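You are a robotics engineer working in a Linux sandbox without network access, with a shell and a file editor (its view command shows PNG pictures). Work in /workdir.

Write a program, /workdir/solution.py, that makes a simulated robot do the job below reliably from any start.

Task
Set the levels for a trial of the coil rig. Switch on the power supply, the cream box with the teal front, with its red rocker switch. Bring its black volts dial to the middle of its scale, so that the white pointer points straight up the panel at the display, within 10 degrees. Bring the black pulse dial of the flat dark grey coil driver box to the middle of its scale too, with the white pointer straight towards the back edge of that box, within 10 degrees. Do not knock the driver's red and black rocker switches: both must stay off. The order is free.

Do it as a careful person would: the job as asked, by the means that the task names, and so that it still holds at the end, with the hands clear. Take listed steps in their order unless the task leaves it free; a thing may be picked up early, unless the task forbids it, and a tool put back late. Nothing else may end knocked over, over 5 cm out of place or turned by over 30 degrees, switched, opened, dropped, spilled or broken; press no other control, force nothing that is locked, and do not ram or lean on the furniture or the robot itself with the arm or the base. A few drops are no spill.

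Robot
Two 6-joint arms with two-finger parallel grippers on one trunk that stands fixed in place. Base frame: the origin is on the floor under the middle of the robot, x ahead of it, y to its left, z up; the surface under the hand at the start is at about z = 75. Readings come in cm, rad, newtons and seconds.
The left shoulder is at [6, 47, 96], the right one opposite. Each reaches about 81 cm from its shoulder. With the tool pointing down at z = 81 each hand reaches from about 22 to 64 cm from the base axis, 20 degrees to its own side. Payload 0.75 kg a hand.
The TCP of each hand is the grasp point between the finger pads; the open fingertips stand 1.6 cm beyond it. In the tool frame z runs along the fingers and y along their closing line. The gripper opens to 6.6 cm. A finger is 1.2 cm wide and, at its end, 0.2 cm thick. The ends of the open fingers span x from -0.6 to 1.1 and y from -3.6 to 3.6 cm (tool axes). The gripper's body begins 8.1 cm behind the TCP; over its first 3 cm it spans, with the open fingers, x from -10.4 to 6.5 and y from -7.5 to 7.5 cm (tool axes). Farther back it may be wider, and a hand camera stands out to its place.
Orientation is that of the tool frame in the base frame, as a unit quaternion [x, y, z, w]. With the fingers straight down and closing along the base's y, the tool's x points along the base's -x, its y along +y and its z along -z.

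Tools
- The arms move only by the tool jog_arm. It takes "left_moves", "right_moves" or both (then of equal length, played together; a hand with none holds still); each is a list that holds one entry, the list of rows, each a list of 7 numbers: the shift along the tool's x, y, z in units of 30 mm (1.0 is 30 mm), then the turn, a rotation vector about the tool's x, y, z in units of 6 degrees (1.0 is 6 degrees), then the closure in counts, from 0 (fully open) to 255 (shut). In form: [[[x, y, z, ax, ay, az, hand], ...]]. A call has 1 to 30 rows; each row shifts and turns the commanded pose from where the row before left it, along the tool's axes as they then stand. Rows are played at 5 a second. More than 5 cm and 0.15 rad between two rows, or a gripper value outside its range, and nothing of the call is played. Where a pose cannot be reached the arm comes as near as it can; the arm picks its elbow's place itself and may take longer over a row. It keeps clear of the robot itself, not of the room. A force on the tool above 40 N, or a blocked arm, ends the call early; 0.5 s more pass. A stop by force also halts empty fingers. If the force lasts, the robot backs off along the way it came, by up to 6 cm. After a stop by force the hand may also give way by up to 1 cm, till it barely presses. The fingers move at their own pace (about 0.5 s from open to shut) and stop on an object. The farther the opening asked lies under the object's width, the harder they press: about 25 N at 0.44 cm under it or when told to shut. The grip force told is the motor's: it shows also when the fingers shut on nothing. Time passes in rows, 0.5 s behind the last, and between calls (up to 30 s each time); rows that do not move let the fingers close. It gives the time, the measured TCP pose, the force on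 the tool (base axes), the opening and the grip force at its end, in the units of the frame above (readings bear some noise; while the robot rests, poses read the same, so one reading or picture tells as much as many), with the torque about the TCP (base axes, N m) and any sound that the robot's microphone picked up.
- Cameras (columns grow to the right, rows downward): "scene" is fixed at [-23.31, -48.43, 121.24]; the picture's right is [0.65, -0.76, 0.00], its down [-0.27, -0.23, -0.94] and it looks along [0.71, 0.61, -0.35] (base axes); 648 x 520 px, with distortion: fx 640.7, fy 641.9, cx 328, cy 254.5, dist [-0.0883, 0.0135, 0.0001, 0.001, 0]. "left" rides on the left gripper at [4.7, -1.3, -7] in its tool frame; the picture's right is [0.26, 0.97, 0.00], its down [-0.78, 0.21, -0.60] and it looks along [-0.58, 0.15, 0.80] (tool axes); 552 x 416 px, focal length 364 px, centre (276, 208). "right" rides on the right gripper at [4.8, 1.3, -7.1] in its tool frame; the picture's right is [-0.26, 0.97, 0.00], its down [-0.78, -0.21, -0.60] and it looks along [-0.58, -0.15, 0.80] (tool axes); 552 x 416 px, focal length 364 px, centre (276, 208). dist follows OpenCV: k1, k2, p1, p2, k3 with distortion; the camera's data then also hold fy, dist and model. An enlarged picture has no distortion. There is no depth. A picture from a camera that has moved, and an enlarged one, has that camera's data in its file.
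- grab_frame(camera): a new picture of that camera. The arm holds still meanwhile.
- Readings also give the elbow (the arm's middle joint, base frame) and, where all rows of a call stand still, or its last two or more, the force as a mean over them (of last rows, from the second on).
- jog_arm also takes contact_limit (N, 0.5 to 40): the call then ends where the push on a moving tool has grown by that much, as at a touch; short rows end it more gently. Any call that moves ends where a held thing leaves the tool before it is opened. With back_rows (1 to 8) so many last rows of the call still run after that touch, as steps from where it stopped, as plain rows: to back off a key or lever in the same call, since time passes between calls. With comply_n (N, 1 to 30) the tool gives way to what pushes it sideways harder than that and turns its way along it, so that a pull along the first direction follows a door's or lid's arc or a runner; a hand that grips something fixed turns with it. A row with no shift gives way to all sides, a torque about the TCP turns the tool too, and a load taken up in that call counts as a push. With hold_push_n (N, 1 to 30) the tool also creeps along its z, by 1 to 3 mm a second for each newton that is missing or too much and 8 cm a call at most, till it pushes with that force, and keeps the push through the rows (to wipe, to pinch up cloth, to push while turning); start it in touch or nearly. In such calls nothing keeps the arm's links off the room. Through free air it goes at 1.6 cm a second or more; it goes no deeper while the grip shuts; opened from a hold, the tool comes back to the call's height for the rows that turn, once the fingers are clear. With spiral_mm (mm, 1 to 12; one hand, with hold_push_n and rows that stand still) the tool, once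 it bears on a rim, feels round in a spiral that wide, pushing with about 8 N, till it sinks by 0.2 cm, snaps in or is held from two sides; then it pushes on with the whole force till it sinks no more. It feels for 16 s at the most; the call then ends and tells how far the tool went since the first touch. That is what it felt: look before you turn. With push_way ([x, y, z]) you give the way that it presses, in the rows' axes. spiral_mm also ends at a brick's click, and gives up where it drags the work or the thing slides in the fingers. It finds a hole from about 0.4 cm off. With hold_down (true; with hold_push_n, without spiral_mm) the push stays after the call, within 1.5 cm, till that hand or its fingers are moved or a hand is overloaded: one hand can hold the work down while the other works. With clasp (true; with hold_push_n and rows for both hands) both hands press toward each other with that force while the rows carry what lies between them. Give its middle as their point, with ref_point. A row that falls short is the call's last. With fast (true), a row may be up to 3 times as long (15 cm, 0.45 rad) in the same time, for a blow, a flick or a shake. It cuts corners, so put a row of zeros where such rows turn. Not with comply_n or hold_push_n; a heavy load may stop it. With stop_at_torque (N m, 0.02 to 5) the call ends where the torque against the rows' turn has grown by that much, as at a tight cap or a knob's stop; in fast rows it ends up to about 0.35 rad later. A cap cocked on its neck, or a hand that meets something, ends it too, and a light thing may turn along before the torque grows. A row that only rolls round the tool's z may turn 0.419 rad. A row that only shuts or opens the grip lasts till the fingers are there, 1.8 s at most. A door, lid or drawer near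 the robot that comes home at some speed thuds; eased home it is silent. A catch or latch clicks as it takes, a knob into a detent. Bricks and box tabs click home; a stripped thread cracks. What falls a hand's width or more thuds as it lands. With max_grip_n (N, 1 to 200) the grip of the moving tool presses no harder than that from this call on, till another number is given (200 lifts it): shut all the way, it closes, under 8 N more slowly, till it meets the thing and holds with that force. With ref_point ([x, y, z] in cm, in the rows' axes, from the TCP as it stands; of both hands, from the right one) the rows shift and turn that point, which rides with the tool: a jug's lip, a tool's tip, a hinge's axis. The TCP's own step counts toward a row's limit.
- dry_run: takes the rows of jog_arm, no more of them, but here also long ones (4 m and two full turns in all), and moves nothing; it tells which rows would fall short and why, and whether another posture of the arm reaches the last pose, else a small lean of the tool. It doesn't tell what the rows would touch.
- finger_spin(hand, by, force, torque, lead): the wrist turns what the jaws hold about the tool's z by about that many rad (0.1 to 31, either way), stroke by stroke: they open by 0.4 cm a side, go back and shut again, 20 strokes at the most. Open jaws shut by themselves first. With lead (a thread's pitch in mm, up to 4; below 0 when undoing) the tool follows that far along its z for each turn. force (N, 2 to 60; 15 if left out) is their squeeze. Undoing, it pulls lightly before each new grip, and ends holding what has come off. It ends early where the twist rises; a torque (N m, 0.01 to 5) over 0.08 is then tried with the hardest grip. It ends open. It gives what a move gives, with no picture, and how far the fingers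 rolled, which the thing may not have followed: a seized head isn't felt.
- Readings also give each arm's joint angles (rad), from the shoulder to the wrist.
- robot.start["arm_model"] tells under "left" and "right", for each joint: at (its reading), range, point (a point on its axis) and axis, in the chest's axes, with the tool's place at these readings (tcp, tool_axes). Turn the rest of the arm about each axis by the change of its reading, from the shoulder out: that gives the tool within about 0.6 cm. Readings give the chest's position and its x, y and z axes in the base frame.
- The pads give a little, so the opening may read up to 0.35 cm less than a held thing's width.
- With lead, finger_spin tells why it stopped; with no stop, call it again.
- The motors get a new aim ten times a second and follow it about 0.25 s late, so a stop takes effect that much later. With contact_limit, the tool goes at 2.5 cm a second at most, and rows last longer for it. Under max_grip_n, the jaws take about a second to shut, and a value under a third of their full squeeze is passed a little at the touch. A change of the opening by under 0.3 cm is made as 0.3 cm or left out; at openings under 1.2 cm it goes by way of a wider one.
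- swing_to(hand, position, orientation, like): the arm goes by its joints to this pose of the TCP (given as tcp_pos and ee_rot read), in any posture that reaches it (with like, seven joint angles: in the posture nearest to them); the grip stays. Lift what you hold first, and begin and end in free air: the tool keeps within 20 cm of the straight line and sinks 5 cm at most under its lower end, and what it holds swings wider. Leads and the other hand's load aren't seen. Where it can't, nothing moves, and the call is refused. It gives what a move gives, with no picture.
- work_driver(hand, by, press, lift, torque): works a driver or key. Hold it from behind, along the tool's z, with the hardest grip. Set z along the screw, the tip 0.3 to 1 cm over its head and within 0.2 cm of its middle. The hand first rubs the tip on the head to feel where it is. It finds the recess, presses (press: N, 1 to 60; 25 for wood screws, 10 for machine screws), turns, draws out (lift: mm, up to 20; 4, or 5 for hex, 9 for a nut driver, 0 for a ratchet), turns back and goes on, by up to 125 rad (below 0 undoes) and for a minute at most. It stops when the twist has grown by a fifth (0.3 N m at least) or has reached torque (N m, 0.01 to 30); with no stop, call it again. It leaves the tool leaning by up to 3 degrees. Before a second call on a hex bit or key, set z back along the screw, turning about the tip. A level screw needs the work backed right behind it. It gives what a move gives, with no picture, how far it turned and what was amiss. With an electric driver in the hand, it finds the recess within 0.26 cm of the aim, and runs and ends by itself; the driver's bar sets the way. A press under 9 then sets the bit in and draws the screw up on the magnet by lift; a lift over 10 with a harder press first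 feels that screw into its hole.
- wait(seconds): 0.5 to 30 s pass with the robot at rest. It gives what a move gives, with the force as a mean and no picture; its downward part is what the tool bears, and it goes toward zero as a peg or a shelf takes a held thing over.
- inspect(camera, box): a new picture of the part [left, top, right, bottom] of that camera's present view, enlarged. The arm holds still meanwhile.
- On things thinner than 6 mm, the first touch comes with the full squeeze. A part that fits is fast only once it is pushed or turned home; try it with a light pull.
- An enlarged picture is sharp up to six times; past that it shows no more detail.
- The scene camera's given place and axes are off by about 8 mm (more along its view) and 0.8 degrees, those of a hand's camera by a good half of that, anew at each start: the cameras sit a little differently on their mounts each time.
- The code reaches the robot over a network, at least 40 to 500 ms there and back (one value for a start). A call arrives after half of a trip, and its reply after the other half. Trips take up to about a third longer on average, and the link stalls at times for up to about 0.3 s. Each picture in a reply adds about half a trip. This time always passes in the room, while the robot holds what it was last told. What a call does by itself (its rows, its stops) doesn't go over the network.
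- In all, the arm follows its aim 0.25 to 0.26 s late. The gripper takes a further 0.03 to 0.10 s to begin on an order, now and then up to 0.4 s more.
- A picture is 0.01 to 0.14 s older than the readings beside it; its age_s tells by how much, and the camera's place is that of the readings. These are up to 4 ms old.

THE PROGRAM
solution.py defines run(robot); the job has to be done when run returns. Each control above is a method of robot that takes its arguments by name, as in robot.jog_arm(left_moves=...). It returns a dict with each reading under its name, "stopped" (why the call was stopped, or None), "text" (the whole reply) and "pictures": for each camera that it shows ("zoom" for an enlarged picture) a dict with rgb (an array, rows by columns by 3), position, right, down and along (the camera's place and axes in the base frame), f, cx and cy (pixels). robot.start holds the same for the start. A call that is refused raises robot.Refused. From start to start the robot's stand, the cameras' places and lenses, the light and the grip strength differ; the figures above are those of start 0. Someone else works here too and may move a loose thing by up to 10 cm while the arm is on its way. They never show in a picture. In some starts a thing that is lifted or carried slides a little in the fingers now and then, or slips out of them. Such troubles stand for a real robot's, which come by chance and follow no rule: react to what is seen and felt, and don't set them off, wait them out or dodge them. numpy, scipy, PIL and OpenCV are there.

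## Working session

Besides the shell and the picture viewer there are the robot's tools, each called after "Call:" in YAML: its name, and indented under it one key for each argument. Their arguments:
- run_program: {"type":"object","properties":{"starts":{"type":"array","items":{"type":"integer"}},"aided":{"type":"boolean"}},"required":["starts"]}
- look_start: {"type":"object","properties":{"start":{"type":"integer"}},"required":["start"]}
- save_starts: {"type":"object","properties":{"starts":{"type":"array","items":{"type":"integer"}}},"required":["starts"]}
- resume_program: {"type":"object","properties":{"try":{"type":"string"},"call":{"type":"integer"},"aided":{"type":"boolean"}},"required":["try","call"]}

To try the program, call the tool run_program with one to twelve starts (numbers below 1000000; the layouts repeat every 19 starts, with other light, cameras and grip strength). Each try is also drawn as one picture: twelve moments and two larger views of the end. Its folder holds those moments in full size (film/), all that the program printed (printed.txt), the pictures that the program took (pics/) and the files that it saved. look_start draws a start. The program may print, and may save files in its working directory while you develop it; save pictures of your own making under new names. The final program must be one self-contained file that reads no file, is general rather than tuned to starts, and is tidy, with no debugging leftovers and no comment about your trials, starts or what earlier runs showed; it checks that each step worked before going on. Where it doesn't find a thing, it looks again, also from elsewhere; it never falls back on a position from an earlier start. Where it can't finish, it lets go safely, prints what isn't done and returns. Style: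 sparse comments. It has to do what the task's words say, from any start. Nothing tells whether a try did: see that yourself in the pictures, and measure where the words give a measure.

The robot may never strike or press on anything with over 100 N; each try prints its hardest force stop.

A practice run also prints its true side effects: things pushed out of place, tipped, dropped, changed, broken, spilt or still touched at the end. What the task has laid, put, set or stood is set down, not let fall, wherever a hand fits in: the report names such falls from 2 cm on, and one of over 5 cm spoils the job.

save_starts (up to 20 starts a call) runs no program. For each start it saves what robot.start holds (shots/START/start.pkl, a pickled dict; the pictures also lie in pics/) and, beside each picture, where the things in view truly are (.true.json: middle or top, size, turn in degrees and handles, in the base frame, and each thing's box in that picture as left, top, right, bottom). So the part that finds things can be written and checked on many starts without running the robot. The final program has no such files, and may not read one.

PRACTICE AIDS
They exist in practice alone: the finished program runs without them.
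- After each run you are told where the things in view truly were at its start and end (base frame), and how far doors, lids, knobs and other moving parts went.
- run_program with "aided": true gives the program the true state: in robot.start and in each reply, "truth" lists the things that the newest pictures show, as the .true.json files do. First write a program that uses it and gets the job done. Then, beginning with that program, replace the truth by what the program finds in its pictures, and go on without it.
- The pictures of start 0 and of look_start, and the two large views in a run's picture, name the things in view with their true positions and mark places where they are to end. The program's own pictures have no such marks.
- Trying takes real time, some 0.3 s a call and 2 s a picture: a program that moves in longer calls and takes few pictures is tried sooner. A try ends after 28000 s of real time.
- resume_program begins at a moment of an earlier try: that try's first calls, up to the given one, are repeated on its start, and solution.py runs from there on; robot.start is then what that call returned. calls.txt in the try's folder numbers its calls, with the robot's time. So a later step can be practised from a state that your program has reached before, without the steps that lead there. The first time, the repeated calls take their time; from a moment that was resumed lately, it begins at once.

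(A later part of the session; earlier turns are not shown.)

Call:
run_program:
  starts: [1019,2043,3057,4111,5230,6302,7421,8555,9677,10781,11893,12964]

```text
start 1019: the program ran to its end; ended at 146 s after 75 calls; force stops 0; side effects: none; picture: runs/007_start1019/film.png
truly, at the start (base frame, cm): supply power switch middle [46.1, 10.1, 78.0], turned to 8.0 degrees (shut 8.0, open -8.0); volts dial middle [45.6, 5.6, 80.5], turned to -100.0 degrees (shut -120.0, open 120.0); pulse dial middle [44.4, -24.0, 80.5], turned to -60.0 degrees (shut -120.0, open 120.0); arm switch middle [43.5, -12.8, 80.0], turned to 8.0 degrees (shut 8.0, open -8.0); auto switch middle [43.5, -16.2, 80.0], turned to 8.0 degrees (shut 8.0, open -8.0); fire button middle [43.5, -19.7, 79.7], slid to -0.0 (shut 0.0, open 0.2); driver power plug middle [50.3, -12.6, 81.7], turned -90.0 degrees; fuse carrier middle [50.1, -25.0, 81.3], turned -90.0 degrees; coil driver middle [46.5, -19.0, 78.1], turned -90.0 degrees; power lead middle [47.0, -6.2, 78.8]; power lead middle [46.8, -5.1, 78.6]; banana plug middle [44.8, 1.3, 77.0], turned -90.0 degrees; banana plug middle [44.8, 3.2, 77.0], turned -90.0 degrees; sensor circuit board middle [43.0, 17.5, 75.8], turned -90.0 degrees; soldering iron middle [50.4, 25.5, 79.0], turned -90.0 degrees; bench power supply middle [52.9, 6.0, 81.2], turned -90.0 degrees
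truly, at the end (base frame, cm): supply power switch middle [46.1, 10.0, 78.0], turned to -8.0 degrees (shut 8.0, open -8.0); volts dial middle [45.6, 5.5, 80.5], turned to 0.2 degrees (shut -120.0, open 120.0); pulse dial middle [44.3, -23.9, 80.5], turned to -0.2 degrees (shut -120.0, open 120.0); arm switch middle [43.5, -12.7, 80.0], turned to 8.0 degrees (shut 8.0, open -8.0); auto switch middle [43.4, -16.1, 80.0], turned to 8.0 degrees (shut 8.0, open -8.0); fire button middle [43.4, -19.6, 79.7], slid to -0.0 (shut 0.0, open 0.2); fuse carrier middle [50.0, -25.0, 81.3], turned -91.0 degrees; soldering iron middle [50.4, 25.5, 79.0], turned -90.0 degrees; soldering iron cord middle [41.1, 37.5, 75.7]; coil driver middle [46.4, -18.9, 78.1], turned -91.0 degrees; sensor circuit board middle [43.0, 17.5, 75.8], turned -90.0 degrees; driver power plug middle [50.3, -12.6, 81.7], turned -91.0 degrees; soldering iron rest middle [52.5, 25.5, 77.5], turned -90.0 degrees; soldering station middle [53.4, 37.5, 78.7], turned -90.0 degrees; spare steel ball middle [51.0, 19.0, 75.9], turned -90.0 degrees; brass ball middle [51.0, 16.0, 75.9], turned -90.0 degrees
truly, parts that move: supply power switch turns from 8 (shut) to -8 (open) degrees: 8 at the start, -8 to 8 on the way, -8 at the end; volts dial turns from -120 (shut) to 120 (open) degrees: -100 at the start, -100 to 0.3 on the way, 0.2 at the end; pulse dial turns from -120 (shut) to 120 (open) degrees: -60 at the start, -61.6 to -0.2 on the way, -0.2 at the end; arm switch turns from 8 (shut) to -8 (open) degrees: 8 at the start, 8 to 8 on the way, 8 at the end; auto switch turns from 8 (shut) to -8 (open) degrees: 8 at the start, 8 to 8 on the way, 8 at the end; fire button slides from 0 (shut) to 2 (open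) mm: -0 at the start, -0 to -0 on the way, -0 at the end; pliers handle turns from 0 (shut) to 30 (open) degrees: 0 at the start, 0 to 0 on the way, 0 at the end
Both dials are centred and the supply is on.

start 2043: the program ran to its end; ended at 136 s after 79 calls; force stops 0; side effects: none; picture: runs/007_start2043/film.png
truly, at the start (base frame, cm): supply power switch middle [56.1, 10.1, 78.0], turned to 8.0 degrees (shut 8.0, open -8.0); volts dial middle [55.6, 5.6, 80.5], turned to -100.0 degrees (shut -120.0, open 120.0); pulse dial middle [54.4, -24.0, 80.5], turned to -60.0 degrees (shut -120.0, open 120.0); arm switch middle [53.5, -12.8, 80.0], turned to 8.0 degrees (shut 8.0, open -8.0); auto switch middle [53.5, -16.2, 80.0], turned to 8.0 degrees (shut 8.0, open -8.0); marker pen middle [50.2, 75.0, 75.9], turned -86.0 degrees; fire button middle [53.5, -19.7, 79.7], slid to -0.0 (shut 0.0, open 0.2); counter reset button middle [59.5, 83.0, 87.6], slid to -0.0 (shut 0.0, open 0.2); winder crank middle [59.0, 81.3, 82.8], turned to 0.0 degrees (shut 0.0, open 360.0); flux tin lid middle [56.5, 70.0, 77.1], turned -90.0 degrees; flux tin middle [56.5, 70.0, 76.1], turned -90.0 degrees; driver power plug middle [60.3, -12.6, 81.7], turned -90.0 degrees; coil driver middle [56.5, -19.0, 78.1], turned -90.0 degrees; power lead middle [57.0, -6.1, 78.8]; power lead middle [56.8, -5.1, 78.6]; fuse carrier middle [60.1, -25.0, 81.3], turned -90.0 degrees
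truly, at the end (base frame, cm): supply power switch middle [56.1, 10.1, 78.0], turned to -8.0 degrees (shut 8.0, open -8.0); volts dial middle [55.6, 5.6, 80.5], turned to -0.0 degrees (shut -120.0, open 120.0); pulse dial middle [54.4, -24.0, 80.5], turned to -0.2 degrees (shut -120.0, open 120.0); arm switch middle [53.5, -12.8, 80.0], turned to 8.0 degrees (shut 8.0, open -8.0); auto switch middle [53.5, -16.2, 80.0], turned to 8.0 degrees (shut 8.0, open -8.0); fire button middle [53.5, -19.7, 79.7], slid to -0.0 (shut 0.0, open 0.2); soldering iron cord middle [51.1, 37.5, 75.7]; soldering iron middle [60.4, 25.5, 79.0], turned -90.0 degrees; heat dial middle [60.5, 35.8, 83.4], turned to -60.0 degrees (shut -120.0, open 120.0); fuse carrier middle [60.1, -25.0, 81.3], turned -90.0 degrees; sensor circuit board middle [53.0, 17.5, 75.8], turned -90.0 degrees; coil driver middle [56.5, -19.0, 78.1], turned -90.0 degrees; soldering station heater switch middle [60.3, 41.2, 82.9], turned to 8.0 degrees (shut 8.0, open -8.0); soldering station power switch middle [57.6, 40.8, 78.6], turned to 8.0 degrees (shut 8.0, open -8.0); driver power plug middle [60.3, -12.6, 81.7], turned -90.0 degrees; spare steel ball middle [61.0, 19.0, 75.9], turned -90.0 degrees
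truly, parts that move: supply power switch turns from 8 (shut) to -8 (open) degrees: 8 at the start, -8 to 8 on the way, -8 at the end; volts dial turns from -120 (shut) to 120 (open) degrees: -100 at the start, -100.4 to 2.3 on the way, -0 at the end; pulse dial turns from -120 (shut) to 120 (open) degrees: -60 at the start, -60 to -0.2 on the way, -0.2 at the end; arm switch turns from 8 (shut) to -8 (open) degrees: 8 at the start, 8 to 8 on the way, 8 at the end; auto switch turns from 8 (shut) to -8 (open) degrees: 8 at the start, 8 to 8 on the way, 8 at the end; fire button slides from 0 (shut) to 2 (open) mm: -0 at the start, -0 to -0 on the way, -0 at the end; counter reset button slides from 0 (shut) to 2 (open) mm: -0 at the start, -0 to -0 on the way, -0 at the end; winder crank turns from 0 (shut) to 360 (open) degrees: 0 at the start, 0 to 0 on the way, 0 at the end
Both dials are centred and the supply is on.

start 3057: the program ran to its end; ended at 130 s after 80 calls; force stops 0; side effects: none; picture: runs/007_start3057/film.png
truly, at the start (base frame, cm): supply power switch middle [51.1, 10.1, 78.0], turned to 8.0 degrees (shut 8.0, open -8.0); volts dial middle [50.6, 5.6, 80.5], turned to -100.0 degrees (shut -120.0, open 120.0); pulse dial middle [49.4, -24.0, 80.5], turned to -60.0 degrees (shut -120.0, open 120.0); arm switch middle [48.5, -12.8, 80.0], turned to 8.0 degrees (shut 8.0, open -8.0); auto switch middle [48.5, -16.2, 80.0], turned to 8.0 degrees (shut 8.0, open -8.0); fire button middle [48.5, -19.7, 79.7], slid to -0.0 (shut 0.0, open 0.2); sensor circuit board middle [48.0, 17.5, 75.8], turned -90.0 degrees; banana plug middle [49.8, 3.2, 77.0], turned -90.0 degrees; banana plug middle [49.8, 1.3, 77.0],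 turned -90.0 degrees; driver power plug middle [55.3, -12.6, 81.7], turned -90.0 degrees; bench power supply middle [57.9, 6.0, 81.2], turned -90.0 degrees; soldering iron middle [55.4, 25.5, 79.0], turned -90.0 degrees; coil driver middle [51.5, -19.0, 78.1], turned -90.0 degrees; power lead middle [52.0, -6.1, 78.8]; fuse carrier middle [55.1, -25.0, 81.3], turned -90.0 degrees; power lead middle [51.8, -5.1, 78.6]
truly, at the end (base frame, cm): supply power switch middle [51.1, 10.0, 78.0], turned to -8.0 degrees (shut 8.0, open -8.0); volts dial middle [50.6, 5.5, 80.5], turned to 0.0 degrees (shut -120.0, open 120.0); pulse dial middle [49.3, -24.0, 80.5], turned to -0.4 degrees (shut -120.0, open 120.0); arm switch middle [48.5, -12.8, 80.0], turned to 8.0 degrees (shut 8.0, open -8.0); auto switch middle [48.4, -16.2, 80.0], turned to 8.0 degrees (shut 8.0, open -8.0); fire button middle [48.5, -19.7, 79.7], slid to -0.0 (shut 0.0, open 0.2); fuse carrier middle [55.0, -25.0, 81.3], turned -90.0 degrees; soldering iron middle [55.4, 25.5, 79.0], turned -90.0 degrees; heat dial middle [55.5, 35.8, 83.4], turned to -60.0 degrees (shut -120.0, open 120.0); soldering iron cord middle [46.1, 37.5, 75.7]; coil driver middle [51.5, -19.0, 78.1], turned -90.0 degrees; sensor circuit board middle [48.0, 17.5, 75.8], turned -90.0 degrees; soldering station heater switch middle [55.3, 41.2, 82.9], turned to 8.0 degrees (shut 8.0, open -8.0); soldering station power switch middle [52.6, 40.8, 78.6], turned to 8.0 degrees (shut 8.0, open -8.0); driver power plug middle [55.3, -12.6, 81.7], turned -90.0 degrees; soldering iron rest middle [57.5, 25.5, 77.5], turned -90.0 degrees
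truly, parts that move: supply power switch turns from 8 (shut) to -8 (open) degrees: 8 at the start, -8 to 8 on the way, -8 at the end; volts dial turns from -120 (shut) to 120 (open) degrees: -100 at the start, -100 to 2 on the way, 0 at the end; pulse dial turns from -120 (shut) to 120 (open) degrees: -60 at the start, -60.6 to -0.4 on the way, -0.4 at the end; arm switch turns from 8 (shut) to -8 (open) degrees: 8 at the start, 8 to 8 on the way, 8 at the end; auto switch turns from 8 (shut) to -8 (open) degrees: 8 at the start, 8 to 8 on the way, 8 at the end; fire button slides from 0 (shut) to 2 (open) mm: -0 at the start, -0 to -0 on the way, -0 at the end; pliers handle turns from 0 (shut) to 30 (open) degrees: 0 at the start, 0 to 0 on the way, 0 at the end; heat dial turns from -120 (shut) to 120 (open) degrees: -60 at the start, -60 to -60 on the way, -60 at the end
Both dials are centred and the supply is on.

start 4111: the program ran to its end; ended at 169 s after 112 calls; force stops 0; side effects: none; picture: runs/007_start4111/film.png
truly, at the start (base frame, cm): supply power switch middle [56.1, 10.1, 78.0], turned to 8.0 degrees (shut 8.0, open -8.0); volts dial middle [55.6, 5.6, 80.5], turned to -100.0 degrees (shut -120.0, open 120.0); pulse dial middle [54.4, -24.0, 80.5], turned to -60.0 degrees (shut -120.0, open 120.0); arm switch middle [53.5, -12.8, 80.0], turned to 8.0 degrees (shut 8.0, open -8.0); auto switch middle [53.5, -16.2, 80.0], turned to 8.0 degrees (shut 8.0, open -8.0); sensor circuit board middle [53.0, 17.5, 75.8], turned -90.0 degrees; soldering iron middle [60.4, 25.5, 79.0], turned -90.0 degrees; banana plug middle [54.8, 3.2, 77.0], turned -90.0 degrees; heat dial middle [60.5, 35.8, 83.4], turned to -60.0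 degrees (shut -120.0, open 120.0); fire button middle [53.5, -19.7, 79.7], slid to -0.0 (shut 0.0, open 0.2); soldering iron cord middle [51.1, 37.5, 75.7]; banana plug middle [54.8, 1.3, 77.0], turned -90.0 degrees; spare steel ball middle [61.0, 19.0, 75.9], turned -90.0 degrees; brass ball middle [61.0, 16.0, 75.9], turned -90.0 degrees; bench power supply middle [62.9, 6.0, 81.2], turned -90.0 degrees; ball tray middle [62.5, 17.5, 76.0], turned -90.0 degrees
truly, at the end (base frame, cm): supply power switch middle [56.1, 10.0, 78.0], turned to -8.0 degrees (shut 8.0, open -8.0); volts dial middle [55.6, 5.5, 80.5], turned to 0.2 degrees (shut -120.0, open 120.0); pulse dial middle [54.9, -25.1, 80.5], turned to 0.6 degrees (shut -120.0, open 120.0); arm switch middle [53.2, -14.0, 80.0], turned to 8.0 degrees (shut 8.0, open -8.0); auto switch middle [53.4, -17.4, 80.0], turned to 8.0 degrees (shut 8.0, open -8.0); fire button middle [53.7, -20.9, 79.7], slid to -0.0 (shut 0.0, open 0.2); soldering iron cord middle [51.1, 37.5, 75.7]; soldering iron middle [60.4, 25.5, 79.0], turned -90.0 degrees; heat dial middle [60.5, 35.8, 83.4], turned to -60.0 degrees (shut -120.0, open 120.0); sensor circuit board middle [53.0, 17.5, 75.8], turned -90.0 degrees; fuse carrier middle [60.7, -25.7, 81.3], turned -86.0 degrees; coil driver middle [56.7, -19.9, 78.1], turned -86.0 degrees; driver power plug middle [60.0, -13.3, 81.7], turned -86.0 degrees; spare steel ball middle [61.0, 19.0, 75.9], turned -90.0 degrees; soldering iron rest middle [62.5, 25.5, 77.5], turned -90.0 degrees; soldering station middle [63.4, 37.5, 78.7], turned -90.0 degrees
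truly, parts that move: supply power switch turns from 8 (shut) to -8 (open) degrees: 8 at the start, -8 to 8 on the way, -8 at the end; volts dial turns from -120 (shut) to 120 (open) degrees: -100 at the start, -100 to 0.2 on the way, 0.2 at the end; pulse dial turns from -120 (shut) to 120 (open) degrees: -60 at the start, -62.9 to 0.8 on the way, 0.6 at the end; arm switch turns from 8 (shut) to -8 (open) degrees: 8 at the start, 8 to 8 on the way, 8 at the end; auto switch turns from 8 (shut) to -8 (open) degrees: 8 at the start, 8 to 8 on the way, 8 at the end; heat dial turns from -120 (shut) to 120 (open) degrees: -60 at the start, -60 to -60 on the way, -60 at the end; fire button slides from 0 (shut) to 2 (open) mm: -0 at the start, -0 to -0 on the way, -0 at the end; pliers handle turns from 0 (shut) to 30 (open) degrees: 0 at the start, 0 to 0 on the way, 0 at the end
Both dials are centred and the supply is on.

start 5230: the program ran to its end; ended at 128 s after 78 calls; force stops 0; side effects: none; picture: runs/007_start5230/film.png
truly, at the start (base frame, cm): supply power switch middle [51.1, 10.1, 78.0], turned to 8.0 degrees (shut 8.0, open -8.0); volts dial middle [50.6, 5.6, 80.5], turned to -100.0 degrees (shut -120.0, open 120.0); pulse dial middle [49.4, -24.0, 80.5], turned to -60.0 degrees (shut -120.0, open 120.0); arm switch middle [48.5, -12.8, 80.0], turned to 8.0 degrees (shut 8.0, open -8.0); auto switch middle [48.5, -16.2, 80.0], turned to 8.0 degrees (shut 8.0, open -8.0); sensor circuit board middle [48.0, 17.5, 75.8], turned -90.0 degrees; fire button middle [48.5, -19.7, 79.7], slid to -0.0 (shut 0.0, open 0.2); soldering iron middle [55.4, 25.5, 79.0], turned -90.0 degrees; banana plug middle [49.8, 3.2, 77.0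], turned -90.0 degrees; driver power plug middle [55.3, -12.6, 81.7], turned -90.0 degrees; fuse carrier middle [55.1, -25.0, 81.3], turned -90.0 degrees; coil driver middle [51.5, -19.0, 78.1], turned -90.0 degrees; banana plug middle [49.8, 1.3, 77.0], turned -90.0 degrees; bench power supply middle [57.9, 6.0, 81.2], turned -90.0 degrees; brass ball middle [56.0, 16.0, 75.9], turned -90.0 degrees; spare steel ball middle [56.0, 19.0, 75.9], turned -90.0 degrees
truly, at the end (base frame, cm): supply power switch middle [51.1, 10.1, 78.0], turned to -8.0 degrees (shut 8.0, open -8.0); volts dial middle [50.6, 5.6, 80.5], turned to -0.2 degrees (shut -120.0, open 120.0); pulse dial middle [49.3, -24.0, 80.5], turned to -0.3 degrees (shut -120.0, open 120.0); arm switch middle [48.5, -12.8, 80.0], turned to 8.0 degrees (shut 8.0, open -8.0); auto switch middle [48.4, -16.2, 80.0], turned to 8.0 degrees (shut 8.0, open -8.0); fire button middle [48.5, -19.7, 79.7], slid to -0.0 (shut 0.0, open 0.2); fuse carrier middle [55.0, -25.0, 81.3], turned -90.0 degrees; soldering iron middle [55.4, 25.5, 79.0], turned -90.0 degrees; soldering iron cord middle [46.1, 37.5, 75.7]; sensor circuit board middle [48.0, 17.5, 75.8], turned -90.0 degrees; coil driver middle [51.5, -19.0, 78.1], turned -90.0 degrees; driver power plug middle [55.3, -12.6, 81.7], turned -90.0 degrees; spare steel ball middle [56.0, 19.0, 75.9], turned -90.0 degrees; soldering iron rest middle [57.5, 25.5, 77.5], turned -90.0 degrees; brass ball middle [56.0, 16.0, 75.9], turned -90.0 degrees; ball tray middle [57.5, 17.5, 76.0], turned -90.0 degrees
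truly, parts that move: supply power switch turns from 8 (shut) to -8 (open) degrees: 8 at the start, -8 to 8 on the way, -8 at the end; volts dial turns from -120 (shut) to 120 (open) degrees: -100 at the start, -100.2 to -0.2 on the way, -0.2 at the end; pulse dial turns from -120 (shut) to 120 (open) degrees: -60 at the start, -60.1 to -0.3 on the way, -0.3 at the end; arm switch turns from 8 (shut) to -8 (open) degrees: 8 at the start, 8 to 8 on the way, 8 at the end; auto switch turns from 8 (shut) to -8 (open) degrees: 8 at the start, 8 to 8 on the way, 8 at the end; fire button slides from 0 (shut) to 2 (open) mm: -0 at the start, -0 to -0 on the way, -0 at the end; pliers handle turns from 0 (shut) to 30 (open) degrees: 0 at the start, 0 to 0 on the way, 0 at the end
Both dials are centred and the supply is on.

start 6302: the program ran to its end; ended at 148 s after 103 calls; force stops 0; side effects: none; picture: runs/007_start6302/film.png
truly, at the start (base frame, cm): supply power switch middle [56.1, 10.1, 78.0], turned to 8.0 degrees (shut 8.0, open -8.0); volts dial middle [55.6, 5.6, 80.5], turned to -100.0 degrees (shut -120.0, open 120.0); pulse dial middle [54.4, -24.0, 80.5], turned to -60.0 degrees (shut -120.0, open 120.0); arm switch middle [53.5, -12.8, 80.0], turned to 8.0 degrees (shut 8.0, open -8.0); auto switch middle [53.5, -16.2, 80.0], turned to 8.0 degrees (shut 8.0, open -8.0); soldering iron middle [60.4, 25.5, 79.0], turned -90.0 degrees; sensor circuit board middle [53.0, 17.5, 75.8], turned -90.0 degrees; heat dial middle [60.5, 35.8, 83.4], turned to -60.0 degrees (shut -120.0, open 120.0); soldering iron cord middle [51.1, 37.5, 75.7]; spare steel ball middle [61.0, 19.0, 75.9], turned -90.0 degrees; brass ball middle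 [61.0, 16.0, 75.9], turned -90.0 degrees; soldering iron rest middle [62.5, 25.5, 77.5], turned -90.0 degrees; soldering station heater switch middle [60.3, 41.2, 82.9], turned to 8.0 degrees (shut 8.0, open -8.0); ball tray middle [62.5, 17.5, 76.0], turned -90.0 degrees; soldering station power switch middle [57.6, 40.8, 78.6], turned to 8.0 degrees (shut 8.0, open -8.0); fire button middle [53.5, -19.7, 79.7], slid to -0.0 (shut 0.0, open 0.2)
truly, at the end (base frame, cm): supply power switch middle [56.1, 10.3, 78.0], turned to -8.0 degrees (shut 8.0, open -8.0); volts dial middle [55.5, 5.8, 80.5], turned to 0.1 degrees (shut -120.0, open 120.0); pulse dial middle [54.3, -24.0, 80.5], turned to -0.4 degrees (shut -120.0, open 120.0); arm switch middle [53.4, -12.7, 80.0], turned to 8.0 degrees (shut 8.0, open -8.0); auto switch middle [53.4, -16.1, 80.0], turned to 8.0 degrees (shut 8.0, open -8.0); fire button middle [53.4, -19.6, 79.7], slid to -0.0 (shut 0.0, open 0.2); soldering iron cord middle [51.1, 37.5, 75.7]; fuse carrier middle [59.9, -25.0, 81.3], turned -91.0 degrees; soldering iron middle [60.4, 25.5, 79.0], turned -90.0 degrees; heat dial middle [60.5, 35.8, 83.4], turned to -60.0 degrees (shut -120.0, open 120.0); sensor circuit board middle [53.0, 17.5, 75.8], turned -90.0 degrees; coil driver middle [56.4, -19.0, 78.1], turned -91.0 degrees; soldering station heater switch middle [60.3, 41.2, 82.9], turned to 8.0 degrees (shut 8.0, open -8.0); soldering station power switch middle [57.6, 40.8, 78.6], turned to 8.0 degrees (shut 8.0, open -8.0); driver power plug middle [60.3, -12.6, 81.7], turned -91.0 degrees; spare steel ball middle [61.0, 19.0, 75.9], turned -90.0 degrees
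truly, parts that move: supply power switch turns from 8 (shut) to -8 (open) degrees: 8 at the start, -8 to 8 on the way, -8 at the end; volts dial turns from -120 (shut) to 120 (open) degrees: -100 at the start, -101.3 to 0.2 on the way, 0.1 at the end; pulse dial turns from -120 (shut) to 120 (open) degrees: -60 at the start, -60.9 to -0.4 on the way, -0.4 at the end; arm switch turns from 8 (shut) to -8 (open) degrees: 8 at the start, 8 to 8 on the way, 8 at the end; auto switch turns from 8 (shut) to -8 (open) degrees: 8 at the start, 8 to 8 on the way, 8 at the end; heat dial turns from -120 (shut) to 120 (open) degrees: -60 at the start, -60 to -60 on the way, -60 at the end; soldering station heater switch turns from 8 (shut) to -8 (open) degrees: 8 at the start, 8 to 8 on the way, 8 at the end; soldering station power switch turns from 8 (shut) to -8 (open) degrees: 8 at the start, 8 to 8 on the way, 8 at the end
Both dials are centred and the supply is on.

start 7421: the program ran to its end; ended at 171 s after 82 calls; force stops 0; side effects: none; picture: runs/007_start7421/film.png
truly, at the start (base frame, cm): supply power switch middle [51.1, 10.1, 78.0], turned to 8.0 degrees (shut 8.0, open -8.0); volts dial middle [50.6, 5.6, 80.5], turned to -100.0 degrees (shut -120.0, open 120.0); pulse dial middle [49.4, -24.0, 80.5], turned to -60.0 degrees (shut -120.0, open 120.0); arm switch middle [48.5, -12.8, 80.0], turned to 8.0 degrees (shut 8.0, open -8.0); auto switch middle [48.5, -16.2, 80.0], turned to 8.0 degrees (shut 8.0, open -8.0); fire button middle [48.5, -19.7, 79.7], slid to -0.0 (shut 0.0, open 0.2); coil driver middle [51.5, -19.0, 78.1], turned -90.0 degrees; fuse carrier middle [55.1, -25.0, 81.3], turned -90.0 degrees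; driver power plug middle [55.3, -12.6, 81.7], turned -90.0 degrees; marker pen middle [45.2, 75.0, 75.9], turned -86.0 degrees; power lead middle [52.0, -6.2, 78.8]; power lead middle [51.8, -5.1, 78.6]; counter reset button middle [54.5, 83.0, 87.6], slid to -0.0 (shut 0.0, open 0.2); winder crank middle [54.0, 81.3, 82.8], turned to 0.0 degrees (shut 0.0, open 360.0); flux tin lid middle [51.5, 70.0, 77.1], turned -90.0 degrees; flux tin middle [51.5, 70.0, 76.1], turned -90.0 degrees
truly, at the end (base frame, cm): supply power switch middle [51.0, 9.8, 78.0], turned to -8.0 degrees (shut 8.0, open -8.0); volts dial middle [50.6, 5.3, 80.5], turned to -0.0 degrees (shut -120.0, open 120.0); pulse dial middle [49.4, -24.0, 80.5], turned to -0.3 degrees (shut -120.0, open 120.0); arm switch middle [48.5, -12.8, 80.0], turned to 8.0 degrees (shut 8.0, open -8.0); auto switch middle [48.5, -16.2, 80.0], turned to 8.0 degrees (shut 8.0, open -8.0); fire button middle [48.5, -19.7, 79.7], slid to -0.0 (shut 0.0, open 0.2); soldering iron middle [55.4, 25.5, 79.0], turned -90.0 degrees; heat dial middle [55.5, 35.8, 83.4], turned to -60.0 degrees (shut -120.0, open 120.0); fuse carrier middle [55.1, -25.0, 81.3], turned -90.0 degrees; soldering iron cord middle [46.1, 37.5, 75.7]; sensor circuit board middle [48.0, 17.5, 75.8], turned -90.0 degrees; coil driver middle [51.5, -19.0, 78.1], turned -90.0 degrees; soldering station heater switch middle [55.3, 41.2, 82.9], turned to 8.0 degrees (shut 8.0, open -8.0); soldering station power switch middle [52.6, 40.8, 78.6], turned to 8.0 degrees (shut 8.0, open -8.0); soldering iron rest middle [57.5, 25.5, 77.5], turned -90.0 degrees; spare steel ball middle [56.0, 19.0, 75.9], turned -90.0 degrees
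truly, parts that move: supply power switch turns from 8 (shut) to -8 (open) degrees: 8 at the start, -8 to 8 on the way, -8 at the end; volts dial turns from -120 (shut) to 120 (open) degrees: -100 at the start, -100 to 2.1 on the way, -0 at the end; pulse dial turns from -120 (shut) to 120 (open) degrees: -60 at the start, -60 to -0.3 on the way, -0.3 at the end; arm switch turns from 8 (shut) to -8 (open) degrees: 8 at the start, 8 to 8 on the way, 8 at the end; auto switch turns from 8 (shut) to -8 (open) degrees: 8 at the start, 8 to 8 on the way, 8 at the end; fire button slides from 0 (shut) to 2 (open) mm: -0 at the start, -0 to -0 on the way, -0 at the end; counter reset button slides from 0 (shut) to 2 (open) mm: -0 at the start, -0 to -0 on the way, -0 at the end; winder crank turns from 0 (shut) to 360 (open) degrees: 0 at the start, 0 to 0 on the way, 0 at the end
Both dials are centred and the supply is on.

start 8555: the program ran to its end; ended at 175 s after 84 calls; force stops 0; side effects: none; picture: runs/007_start8555/film.png
truly, at the start (base frame, cm): supply power switch middle [51.1, 10.1, 78.0], turned to 8.0 degrees (shut 8.0, open -8.0); volts dial middle [50.6, 5.6, 80.5], turned to -100.0 degrees (shut -120.0, open 120.0); pulse dial middle [49.4, -24.0, 80.5], turned to -60.0 degrees (shut -120.0, open 120.0); arm switch middle [48.5, -12.8, 80.0], turned to 8.0 degrees (shut 8.0, open -8.0); auto switch middle [48.5, -16.2, 80.0], turned to 8.0 degrees (shut 8.0, open -8.0); fire button middle [48.5, -19.7, 79.7], slid to -0.0 (shut 0.0, open 0.2); driver power plug middle [55.3, -12.6, 81.7], turned -90.0 degrees; coil driver middle [51.5, -19.0, 78.1], turned -90.0 degrees; fuse carrier middle [55.1, -25.0, 81.3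], turned -90.0 degrees; power lead middle [52.0, -6.2, 78.8]; power lead middle [51.8, -5.1, 78.6]; soldering iron middle [55.4, 25.5, 79.0], turned -90.0 degrees; sensor circuit board middle [48.0, 17.5, 75.8], turned -90.0 degrees; heat dial middle [55.5, 35.8, 83.4], turned to -60.0 degrees (shut -120.0, open 120.0); banana plug middle [49.8, 1.3, 77.0], turned -90.0 degrees; spare steel ball middle [56.0, 19.0, 75.9], turned -90.0 degrees
truly, at the end (base frame, cm): supply power switch middle [51.1, 10.1, 78.0], turned to -8.0 degrees (shut 8.0, open -8.0); volts dial middle [50.6, 5.6, 80.5], turned to -0.1 degrees (shut -120.0, open 120.0); pulse dial middle [49.4, -24.0, 80.5], turned to -0.7 degrees (shut -120.0, open 120.0); arm switch middle [48.5, -12.8, 80.0], turned to 8.0 degrees (shut 8.0, open -8.0); auto switch middle [48.5, -16.2, 80.0], turned to 8.0 degrees (shut 8.0, open -8.0); fire button middle [48.5, -19.7, 79.7], slid to -0.0 (shut 0.0, open 0.2); fuse carrier middle [55.1, -25.0, 81.3], turned -90.0 degrees; soldering iron middle [55.4, 25.5, 79.0], turned -90.0 degrees; heat dial middle [55.5, 35.8, 83.4], turned to -60.0 degrees (shut -120.0, open 120.0); soldering iron cord middle [46.1, 37.5, 75.7]; sensor circuit board middle [48.0, 17.5, 75.8], turned -90.0 degrees; coil driver middle [51.5, -19.0, 78.1], turned -90.0 degrees; soldering station heater switch middle [55.3, 41.2, 82.9], turned to 8.0 degrees (shut 8.0, open -8.0); soldering station power switch middle [52.6, 40.8, 78.6], turned to 8.0 degrees (shut 8.0, open -8.0); driver power plug middle [55.3, -12.6, 81.7], turned -90.0 degrees; soldering iron rest middle [57.5, 25.5, 77.5], turned -90.0 degrees
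truly, parts that move: supply power switch turns from 8 (shut) to -8 (open) degrees: 8 at the start, -8 to 8 on the way, -8 at the end; volts dial turns from -120 (shut) to 120 (open) degrees: -100 at the start, -101.6 to -0.1 on the way, -0.1 at the end; pulse dial turns from -120 (shut) to 120 (open) degrees: -60 at the start, -60 to -0.7 on the way, -0.7 at the end; arm switch turns from 8 (shut) to -8 (open) degrees: 8 at the start, 8 to 8 on the way, 8 at the end; auto switch turns from 8 (shut) to -8 (open) degrees: 8 at the start, 8 to 8 on the way, 8 at the end; fire button slides from 0 (shut) to 2 (open) mm: -0 at the start, -0 to -0 on the way, -0 at the end; heat dial turns from -120 (shut) to 120 (open) degrees: -60 at the start, -60 to -60 on the way, -60 at the end; pliers handle turns from 0 (shut) to 30 (open) degrees: 0 at the start, 0 to 0 on the way, 0 at the end
Both dials are centred and the supply is on.

start 9677: the program ran to its end; ended at 126 s after 76 calls; force stops 0; side effects: none; picture: runs/007_start9677/film.png
truly, at the start (base frame, cm): supply power switch middle [46.1, 10.1, 78.0], turned to 8.0 degrees (shut 8.0, open -8.0); volts dial middle [45.6, 5.6, 80.5], turned to -100.0 degrees (shut -120.0, open 120.0); pulse dial middle [44.4, -24.0, 80.5], turned to -60.0 degrees (shut -120.0, open 120.0); arm switch middle [43.5, -12.8, 80.0], turned to 8.0 degrees (shut 8.0, open -8.0); auto switch middle [43.5, -16.2, 80.0], turned to 8.0 degrees (shut 8.0, open -8.0); fire button middle [43.5, -19.7, 79.7], slid to -0.0 (shut 0.0, open 0.2); driver power plug middle [50.3, -12.6, 81.7], turned -90.0 degrees; power lead middle [47.0, -6.1, 78.8]; power lead middle [46.8, -5.1, 78.6]; coil driver middle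 [46.5, -19.0, 78.1], turned -90.0 degrees; fuse carrier middle [50.1, -25.0, 81.3], turned -90.0 degrees; sensor circuit board middle [43.0, 17.5, 75.8], turned -90.0 degrees; banana plug middle [44.8, 1.3, 77.0], turned -90.0 degrees; banana plug middle [44.8, 3.2, 77.0], turned -90.0 degrees; bench power supply middle [52.9, 6.0, 81.2], turned -90.0 degrees; soldering iron middle [50.4, 25.5, 79.0], turned -90.0 degrees
truly, at the end (base frame, cm): supply power switch middle [46.1, 9.9, 78.0], turned to -8.0 degrees (shut 8.0, open -8.0); volts dial middle [45.6, 5.4, 80.5], turned to -0.5 degrees (shut -120.0, open 120.0); pulse dial middle [44.4, -23.9, 80.5], turned to -0.5 degrees (shut -120.0, open 120.0); arm switch middle [43.5, -12.7, 80.0], turned to 8.0 degrees (shut 8.0, open -8.0); auto switch middle [43.5, -16.1, 80.0], turned to 8.0 degrees (shut 8.0, open -8.0); fire button middle [43.5, -19.6, 79.7], slid to -0.0 (shut 0.0, open 0.2); fuse carrier middle [50.1, -25.0, 81.3], turned -90.0 degrees; soldering iron middle [50.4, 25.5, 79.0], turned -90.0 degrees; soldering iron cord middle [41.1, 37.5, 75.7]; coil driver middle [46.5, -19.0, 78.1], turned -90.0 degrees; sensor circuit board middle [43.0, 17.5, 75.8], turned -90.0 degrees; driver power plug middle [50.3, -12.6, 81.7], turned -90.0 degrees; soldering station middle [53.4, 37.5, 78.7], turned -90.0 degrees; soldering iron rest middle [52.5, 25.5, 77.5], turned -90.0 degrees; spare steel ball middle [51.0, 19.0, 75.9], turned -90.0 degrees; brass ball middle [51.0, 16.0, 75.9], turned -90.0 degrees
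truly, parts that move: supply power switch turns from 8 (shut) to -8 (open) degrees: 8 at the start, -8 to 8 on the way, -8 at the end; volts dial turns from -120 (shut) to 120 (open) degrees: -100 at the start, -100 to -0.5 on the way, -0.5 at the end; pulse dial turns from -120 (shut) to 120 (open) degrees: -60 at the start, -60.9 to -0.5 on the way, -0.5 at the end; arm switch turns from 8 (shut) to -8 (open) degrees: 8 at the start, 8 to 8 on the way, 8 at the end; auto switch turns from 8 (shut) to -8 (open) degrees: 8 at the start, 8 to 8 on the way, 8 at the end; fire button slides from 0 (shut) to 2 (open) mm: -0 at the start, -0 to -0 on the way, -0 at the end; pliers handle turns from 0 (shut) to 30 (open) degrees: 0 at the start, 0 to 0 on the way, 0 at the end
Both dials are centred and the supply is on.

start 10781: the program ran to its end; ended at 130 s after 80 calls; force stops 0; side effects: none; picture: runs/007_start10781/film.png
truly, at the start (base frame, cm): supply power switch middle [51.1, 10.1, 78.0], turned to 8.0 degrees (shut 8.0, open -8.0); volts dial middle [50.6, 5.6, 80.5], turned to -100.0 degrees (shut -120.0, open 120.0); pulse dial middle [49.4, -24.0, 80.5], turned to -60.0 degrees (shut -120.0, open 120.0); arm switch middle [48.5, -12.8, 80.0], turned to 8.0 degrees (shut 8.0, open -8.0); auto switch middle [48.5, -16.2, 80.0], turned to 8.0 degrees (shut 8.0, open -8.0); fire button middle [48.5, -19.7, 79.7], slid to -0.0 (shut 0.0, open 0.2); driver power plug middle [55.3, -12.6, 81.7], turned -90.0 degrees; coil driver middle [51.5, -19.0, 78.1], turned -90.0 degrees; fuse carrier middle [55.1, -25.0, 81.3], turned -90.0 degrees; power lead middle [52.0, -6.2, 78.8]; power lead middle [51.8, -5.1, 78.6]; banana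 plug middle [49.8, 1.3, 77.0], turned -90.0 degrees; banana plug middle [49.8, 3.2, 77.0], turned -90.0 degrees; soldering iron middle [55.4, 25.5, 79.0], turned -90.0 degrees; sensor circuit board middle [48.0, 17.5, 75.8], turned -90.0 degrees; pliers handle middle [59.4, -33.5, 75.5], turned to 0.0 degrees (shut 0.0, open 30.0)
truly, at the end (base frame, cm): supply power switch middle [51.1, 10.1, 78.0], turned to -8.0 degrees (shut 8.0, open -8.0); volts dial middle [50.6, 5.6, 80.5], turned to 0.5 degrees (shut -120.0, open 120.0); pulse dial middle [49.3, -24.0, 80.5], turned to 0.3 degrees (shut -120.0, open 120.0); arm switch middle [48.4, -12.8, 80.0], turned to 8.0 degrees (shut 8.0, open -8.0); auto switch middle [48.4, -16.2, 80.0], turned to 8.0 degrees (shut 8.0, open -8.0); fire button middle [48.5, -19.7, 79.7], slid to -0.0 (shut 0.0, open 0.2); soldering iron middle [55.4, 25.5, 79.0], turned -90.0 degrees; heat dial middle [55.5, 35.8, 83.4], turned to -60.0 degrees (shut -120.0, open 120.0); fuse carrier middle [55.0, -25.0, 81.3], turned -90.0 degrees; soldering iron cord middle [46.1, 37.5, 75.7]; sensor circuit board middle [48.0, 17.5, 75.8], turned -90.0 degrees; coil driver middle [51.5, -19.0, 78.1], turned -90.0 degrees; soldering station power switch middle [52.6, 40.8, 78.6], turned to 8.0 degrees (shut 8.0, open -8.0); driver power plug middle [55.3, -12.6, 81.7], turned -90.0 degrees; soldering iron rest middle [57.5, 25.5, 77.5], turned -90.0 degrees; spare steel ball middle [56.0, 19.0, 75.9], turned -90.0 degrees
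truly, parts that move: supply power switch turns from 8 (shut) to -8 (open) degrees: 8 at the start, -8 to 8 on the way, -8 at the end; volts dial turns from -120 (shut) to 120 (open) degrees: -100 at the start, -101.2 to 0.9 on the way, 0.5 at the end; pulse dial turns from -120 (shut) to 120 (open) degrees: -60 at the start, -60 to 0.3 on the way, 0.3 at the end; arm switch turns from 8 (shut) to -8 (open) degrees: 8 at the start, 8 to 8 on the way, 8 at the end; auto switch turns from 8 (shut) to -8 (open) degrees: 8 at the start, 8 to 8 on the way, 8 at the end; fire button slides from 0 (shut) to 2 (open) mm: -0 at the start, -0 to -0 on the way, -0 at the end; pliers handle turns from 0 (shut) to 30 (open) degrees: 0 at the start, 0 to 0 on the way, 0 at the end; heat dial turns from -120 (shut) to 120 (open) degrees: -60 at the start, -60 to -60 on the way, -60 at the end
Both dials are centred and the supply is on.

start 11893: the program ran to its end; ended at 124 s after 75 calls; force stops 0; side effects: none; picture: runs/007_start11893/film.png
truly, at the start (base frame, cm): supply power switch middle [51.1, 10.1, 78.0], turned to 8.0 degrees (shut 8.0, open -8.0); volts dial middle [50.6, 5.6, 80.5], turned to -100.0 degrees (shut -120.0, open 120.0); pulse dial middle [49.4, -24.0, 80.5], turned to -60.0 degrees (shut -120.0, open 120.0); arm switch middle [48.5, -12.8, 80.0], turned to 8.0 degrees (shut 8.0, open -8.0); auto switch middle [48.5, -16.2, 80.0], turned to 8.0 degrees (shut 8.0, open -8.0); fire button middle [48.5, -19.7, 79.7], slid to -0.0 (shut 0.0, open 0.2); driver power plug middle [55.3, -12.6, 81.7], turned -90.0 degrees; power lead middle [52.0, -6.1, 78.8]; coil driver middle [51.5, -19.0, 78.1], turned -90.0 degrees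; power lead middle [51.8, -5.1, 78.6]; sensor circuit board middle [48.0, 17.5, 75.8], turned -90.0 degrees; fuse carrier middle [55.1, -25.0, 81.3], turned -90.0 degrees; banana plug middle [49.8, 3.2, 77.0], turned -90.0 degrees; banana plug middle [49.8, 1.3, 77.0], turned -90.0 degrees; soldering iron middle [55.4, 25.5, 79.0], turned -90.0 degrees; bench power supply middle [57.9, 6.0, 81.2], turned -90.0 degrees
truly, at the end (base frame, cm): supply power switch middle [51.0, 9.9, 78.0], turned to -8.0 degrees (shut 8.0, open -8.0); volts dial middle [50.6, 5.4, 80.5], turned to 0.3 degrees (shut -120.0, open 120.0); pulse dial middle [49.5, -24.1, 80.5], turned to 0.3 degrees (shut -120.0, open 120.0); arm switch middle [48.4, -13.0, 80.0], turned to 8.0 degrees (shut 8.0, open -8.0); auto switch middle [48.5, -16.4, 80.0], turned to 8.0 degrees (shut 8.0, open -8.0); fire button middle [48.6, -19.9, 79.7], slid to -0.0 (shut 0.0, open 0.2); fuse carrier middle [55.2, -25.1, 81.3], turned -89.0 degrees; soldering iron middle [55.4, 25.5, 79.0], turned -90.0 degrees; heat dial middle [55.5, 35.8, 83.4], turned to -60.0 degrees (shut -120.0, open 120.0); soldering iron cord middle [46.1, 37.5, 75.7]; sensor circuit board middle [48.0, 17.5, 75.8], turned -90.0 degrees; coil driver middle [51.5, -19.1, 78.1], turned -89.0 degrees; soldering station heater switch middle [55.3, 41.2, 82.9], turned to 8.0 degrees (shut 8.0, open -8.0); soldering station power switch middle [52.6, 40.8, 78.6], turned to 8.0 degrees (shut 8.0, open -8.0); spare steel ball middle [56.0, 19.0, 75.9], turned -90.0 degrees; soldering iron rest middle [57.5, 25.5, 77.5], turned -90.0 degrees
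truly, parts that move: supply power switch turns from 8 (shut) to -8 (open) degrees: 8 at the start, -8 to 8 on the way, -8 at the end; volts dial turns from -120 (shut) to 120 (open) degrees: -100 at the start, -100 to 1.1 on the way, 0.3 at the end; pulse dial turns from -120 (shut) to 120 (open) degrees: -60 at the start, -60 to 0.4 on the way, 0.3 at the end; arm switch turns from 8 (shut) to -8 (open) degrees: 8 at the start, 8 to 8 on the way, 8 at the end; auto switch turns from 8 (shut) to -8 (open) degrees: 8 at the start, 8 to 8 on the way, 8 at the end; fire button slides from 0 (shut) to 2 (open) mm: -0 at the start, -0 to -0 on the way, -0 at the end; pliers handle turns from 0 (shut) to 30 (open) degrees: 0 at the start, 0 to 0 on the way, 0 at the end; heat dial turns from -120 (shut) to 120 (open) degrees: -60 at the start, -60 to -60 on the way, -60 at the end
Both dials are centred and the supply is on.

start 12964: the program ran to its end; ended at 134 s after 78 calls; force stops 0; side effects: none; picture: runs/007_start12964/film.png
truly, at the start (base frame, cm): supply power switch middle [46.1, 10.1, 78.0], turned to 8.0 degrees (shut 8.0, open -8.0); volts dial middle [45.6, 5.6, 80.5], turned to -100.0 degrees (shut -120.0, open 120.0); pulse dial middle [44.4, -24.0, 80.5], turned to -60.0 degrees (shut -120.0, open 120.0); arm switch middle [43.5, -12.8, 80.0], turned to 8.0 degrees (shut 8.0, open -8.0); auto switch middle [43.5, -16.2, 80.0], turned to 8.0 degrees (shut 8.0, open -8.0); fire button middle [43.5, -19.7, 79.7], slid to -0.0 (shut 0.0, open 0.2); driver power plug middle [50.3, -12.6, 81.7], turned -90.0 degrees; coil driver middle [46.5, -19.0, 78.1], turned -90.0 degrees; fuse carrier middle [50.1, -25.0, 81.3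], turned -90.0 degrees; power lead middle [47.0, -6.2, 78.8]; power lead middle [46.8, -5.1, 78.6]; banana plug middle [44.8, 1.3, 77.0], turned -90.0 degrees; banana plug middle [44.8, 3.2, 77.0], turned -90.0 degrees; sensor circuit board middle [43.0, 17.5, 75.8], turned -90.0 degrees; bench power supply middle [52.9, 6.0, 81.2], turned -90.0 degrees; soldering iron middle [50.4, 25.5, 79.0], turned -90.0 degrees
truly, at the end (base frame, cm): supply power switch middle [46.1, 10.0, 78.0], turned to -8.0 degrees (shut 8.0, open -8.0); volts dial middle [45.6, 5.5, 80.5], turned to -0.1 degrees (shut -120.0, open 120.0); pulse dial middle [44.4, -23.9, 80.5], turned to -0.6 degrees (shut -120.0, open 120.0); arm switch middle [43.5, -12.7, 80.0], turned to 8.0 degrees (shut 8.0, open -8.0); auto switch middle [43.5, -16.1, 80.0], turned to 8.0 degrees (shut 8.0, open -8.0); fire button middle [43.5, -19.6, 79.7], slid to -0.0 (shut 0.0, open 0.2); fuse carrier middle [50.1, -24.9, 81.3], turned -90.0 degrees; soldering iron middle [50.4, 25.5, 79.0], turned -90.0 degrees; soldering iron cord middle [41.1, 37.5, 75.7]; coil driver middle [46.5, -18.9, 78.1], turned -90.0 degrees; sensor circuit board middle [43.0, 17.5, 75.8], turned -90.0 degrees; driver power plug middle [50.3, -12.5, 81.7], turned -90.0 degrees; soldering station middle [53.4, 37.5, 78.7], turned -90.0 degrees; soldering iron rest middle [52.5, 25.5, 77.5], turned -90.0 degrees; spare steel ball middle [51.0, 19.0, 75.9], turned -90.0 degrees; brass ball middle [51.0, 16.0, 75.9], turned -90.0 degrees
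truly, parts that move: supply power switch turns from 8 (shut) to -8 (open) degrees: 8 at the start, -8 to 8 on the way, -8 at the end; volts dial turns from -120 (shut) to 120 (open) degrees: -100 at the start, -100 to -0.1 on the way, -0.1 at the end; pulse dial turns from -120 (shut) to 120 (open) degrees: -60 at the start, -60.7 to -0.6 on the way, -0.6 at the end; arm switch turns from 8 (shut) to -8 (open) degrees: 8 at the start, 8 to 8 on the way, 8 at the end; auto switch turns from 8 (shut) to -8 (open) degrees: 8 at the start, 8 to 8 on the way, 8 at the end; fire button slides from 0 (shut) to 2 (open) mm: -0 at the start, -0 to -0 on the way, -0 at the end; pliers handle turns from 0 (shut) to 30 (open) degrees: 0 at the start, 0 to 0 on the way, 0 at the end
Both dials are centred and the supply is on.
```

```bash
cd /workdir; grep -E "TROUBLE|FAILED" runs/007_*/dbg.txt | cut -c1-170; grep -h " stroke" runs/007_*/dbg.txt | awk '{$1="";print}' | sort | uniq -c; sed -n '1,/calibrated left/p' runs/007_start4111/dbg.txt | cut -c1-160 | sed 's/true None None//'
```

```text
runs/007_start4111/dbg.txt:  75.9   TROUBLE ("it is beyond the left arm's joint range",)
runs/007_start4111/dbg.txt:  99.7   TROUBLE ("it is beyond the left arm's joint range",)
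runs/007_start4111/dbg.txt: 122.0   TROUBLE ("it is beyond the left arm's joint range",)
runs/007_start6302/dbg.txt:  53.2   TROUBLE ("it is beyond the left arm's joint range",)
      4  stroke (np.float64(-22.0), np.float64(25.0))
     22  stroke (np.float64(-22.0), np.float64(30.0))
     12  stroke (np.float64(-35.0), np.float64(35.0))
   0.0 calibrated right [-0.14 -0.05  0.16]
   2.4   follow 2 r 1 [ 32. -18. 102.] err [-0.01  0.05 -0.24] [-0.1  0.2 -0. ] F [3.3, 4.6, 0.9] q [48  6 90  0 84 48]
   2.4  locate 3 [ 57.98 -26.97  82.29] [-9.5 -5.6  2.6] q 0.96 like 0.84 ptr -55.6 
   8.3   follow 4 r 11 [ 56.79 -24.64  96.3 ] err [ 0.04 -0.11  0.29] [ 0.5  0.1 -0.4] F [-13.1, -7.7, -4.0] q [ 27  44  40 -11  95  24]
   8.3  locate 5 [ 55.63 -27.    79.49] [-11.   -2.3   0.5] q 0.89 like 0.84 ptr None 
  17.7   follow 6 r 2 [ 55.3  -24.27  93.48] err [-0.08  0.21 -0.27] [-0.1  0.2  0.4] F [-17.5, -9.6, -5.8] q [ 29  45  45 -11  93  28]
  17.7  locate 7 [ 55.63 -26.47  79.66] [-11.   -2.7   1.5] q 0.91 like 0.78 ptr -60.2 
  20.3   follow 8 r 3 [ 55.54 -25.18  86.29] err [ 0.02 -0.14  0.02] [-0.   0.1 -0.3] F [1.1, 0.7, 0.3] q [ 28  46  57 -11  80  29]
  20.3  locate 9 [ 55.2  -25.13  79.28] [-10.7  -2.3   3.5] q 0.97 like 0.72 ptr -59.8 
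  23.1   follow 10 r 1 [ 55.14 -23.87  85.91] err [-0.    0.01  0.09] [-0.  -0.   0.1] F [-0.2, -0.4, 0.4] q [ 29  47  56 -11  80  28]
  23.1  locate 11 [ 55.38 -25.11  79.54] [-10.7  -2.7   3.5] q 0.95 like 0.83 ptr -60.1 
  23.1  stroke (np.float64(-35.0), np.float64(35.0))
  25.6   follow 12 r 6 [ 55.25 -23.98  86.2 ] err [ 0.19  0.03 -0.2 ] [ 0.  -0.4  0.1] F [5.5, 3.0, -1.1] q [ 29  47  56 -11  80  58]
  25.6  locate 13 [ 55.34 -25.14  79.49] [-10.6  -2.5   3.6] q 0.87 like 0.85 ptr -59.9 
  35.3   follow 14 r 11 [ 55.21 -23.77  86.1 ] err [-0.14  0.25  0.28] [ 0.   0.2 -0. ] F [0.3, 0.1, 1.1] q [ 29  47  55 -11  81  -2]
  35.3  locate 15 [ 55.31 -25.08  79.54] [-10.7  -2.7   3.4] q 0.91 like 0.86 ptr -60.0 
  37.2   follow 16 r 3 [ 55.27 -24.07  84.19] err [-0.03 -0.14 -0.29] [-0.2  0.3  0. ] F [-1.3, -0.5, -2.0] q [ 29  48  58 -11  77  -2]
  38.4   follow 17 r 1 [ 55.27 -24.07  84.19] err [-0.02 -0.13 -0.28] [-0.2  0.3  0. ] F [3.0, 1.0, -2.3] q [ 29  48  58 -11  77  -2]
  39.7   follow 18 r 1 [ 55.27 -24.07  84.19] err [-0.11 -0.07 -0.36] [ 0.   0.3 -0.3] F [-7.3, -4.6, -5.8] q [ 29  48  58 -11  77  -2]
  40.9   follow 19 r 1 [ 55.27 -24.07  84.19] err [ 0.24 -0.01  0.41] [ 0.  -0.6  0.1] F [6.8, 2.8, -1.6] q [ 29  47  58 -11  77  -2]
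  42.6   follow 20 r 4 [ 55.4  -24.53  81.73] err [-0.12  0.05  0.21] [-0.1 -0.2 -0.2] F [-4.0, -2.3, -1.9] q [ 29  49  60 -11  74  -1]
  43.8   follow 21 r 1 [ 55.4  -24.53  81.73] err [0.19 0.18 0.43] [ 0.6 -0.5 -0. ] F [-13.0, -7.3, -0.9] q [ 28  49  59 -11  74  -2]
  44.9   follow 22 r 1 [ 55.4  -24.53  81.73] err [0.05 0.12 0.2 ] [ 0.2 -0.3  0.1] F [10.1, 6.1, 3.3] q [ 28  49  60 -11  74  -2]
  46.1   follow 23 r 1 [ 55.4  -24.53  81.73] err [-0.1   0.07 -0.05] [ 0.1  0.1 -0.2] F [4.2, 5.2, 1.8] q [ 28  49  60 -11  74  -1]
  47.2   opening 24 0.0 -> 2.61 [ 55.21 -24.21  81.68] F [-5.7, 0.3, 0.3]
  51.4    TEXT 25 ['heard: click']
  51.4   follow 25 r 16 [ 55.45 -24.84  81.73] err [-0.02 -0.06 -0.  ] [ 0.2 -0.  -0.2] F [-1.2, 1.9, -1.1] q [ 28  49  60 -11  73  58]
  52.5   opening 26 4.2 -> 4.21 [ 55.6  -25.26  81.76] F [-4.6, -2.9, 0.2]
  54.5   follow 27 r 5 [ 55.23 -24.02  86.15] err [-0.13 -0.18 -0.68] [-0.6  0.7 -0.3] F [3.4, 1.8, -1.7] q [ 29  47  56 -11  80  58]
  55.6   opening 28 6.6 -> 6.61 [ 55.11 -24.2   85.49] F [4.8, 2.6, -2.6]
  57.8   follow 29 r 6 [ 55.25 -23.89  86.13] err [0.21 0.08 0.29] [ 0.3 -0.7  0.1] F [1.2, 0.0, -2.1] q [ 29  47  56 -11  80  28]
  57.8  locate 30 [ 55.87 -26.18  79.74] [-10.8  -2.1   7.6] q 0.95 like 0.84 ptr 1.0 
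  59.9   follow 31 r 1 [ 55.8  -24.9   86.38] err [-0.13 -0.03 -0.03] [-0.  -0.  -0.1] F [15.8, 9.1, 1.5] q [ 28  46  56 -11  80  22]
  59.9  locate 32 [ 55.82 -26.18  79.53] [-10.7  -2.    7.7] q 0.96 like 0.81 ptr 0.9 
  62.5   follow 33 r 6 [ 55.28 -23.45  94.2 ] err [-0.02 -0.14 -0.6 ] [-0.6  0.8  0.1] F [8.3, 4.3, -0.5] q [ 29  46  43 -11  95  21]
  63.4   opening 34 6.6 -> 6.61 [ 55.26 -23.6   93.62] F [8.8, 4.3, -0.3]
  66.4   follow 35 r 10 [ 33. -28. 101.] err [-0.14  0.03  0.57] [ 0.9 -1.3 -0.2] F [3.5, 1.1, 1.8] q [ 35  -6 105   0  79  35]
  66.4 calibrated left [ 0.06 -0.13  0.7 ]
```

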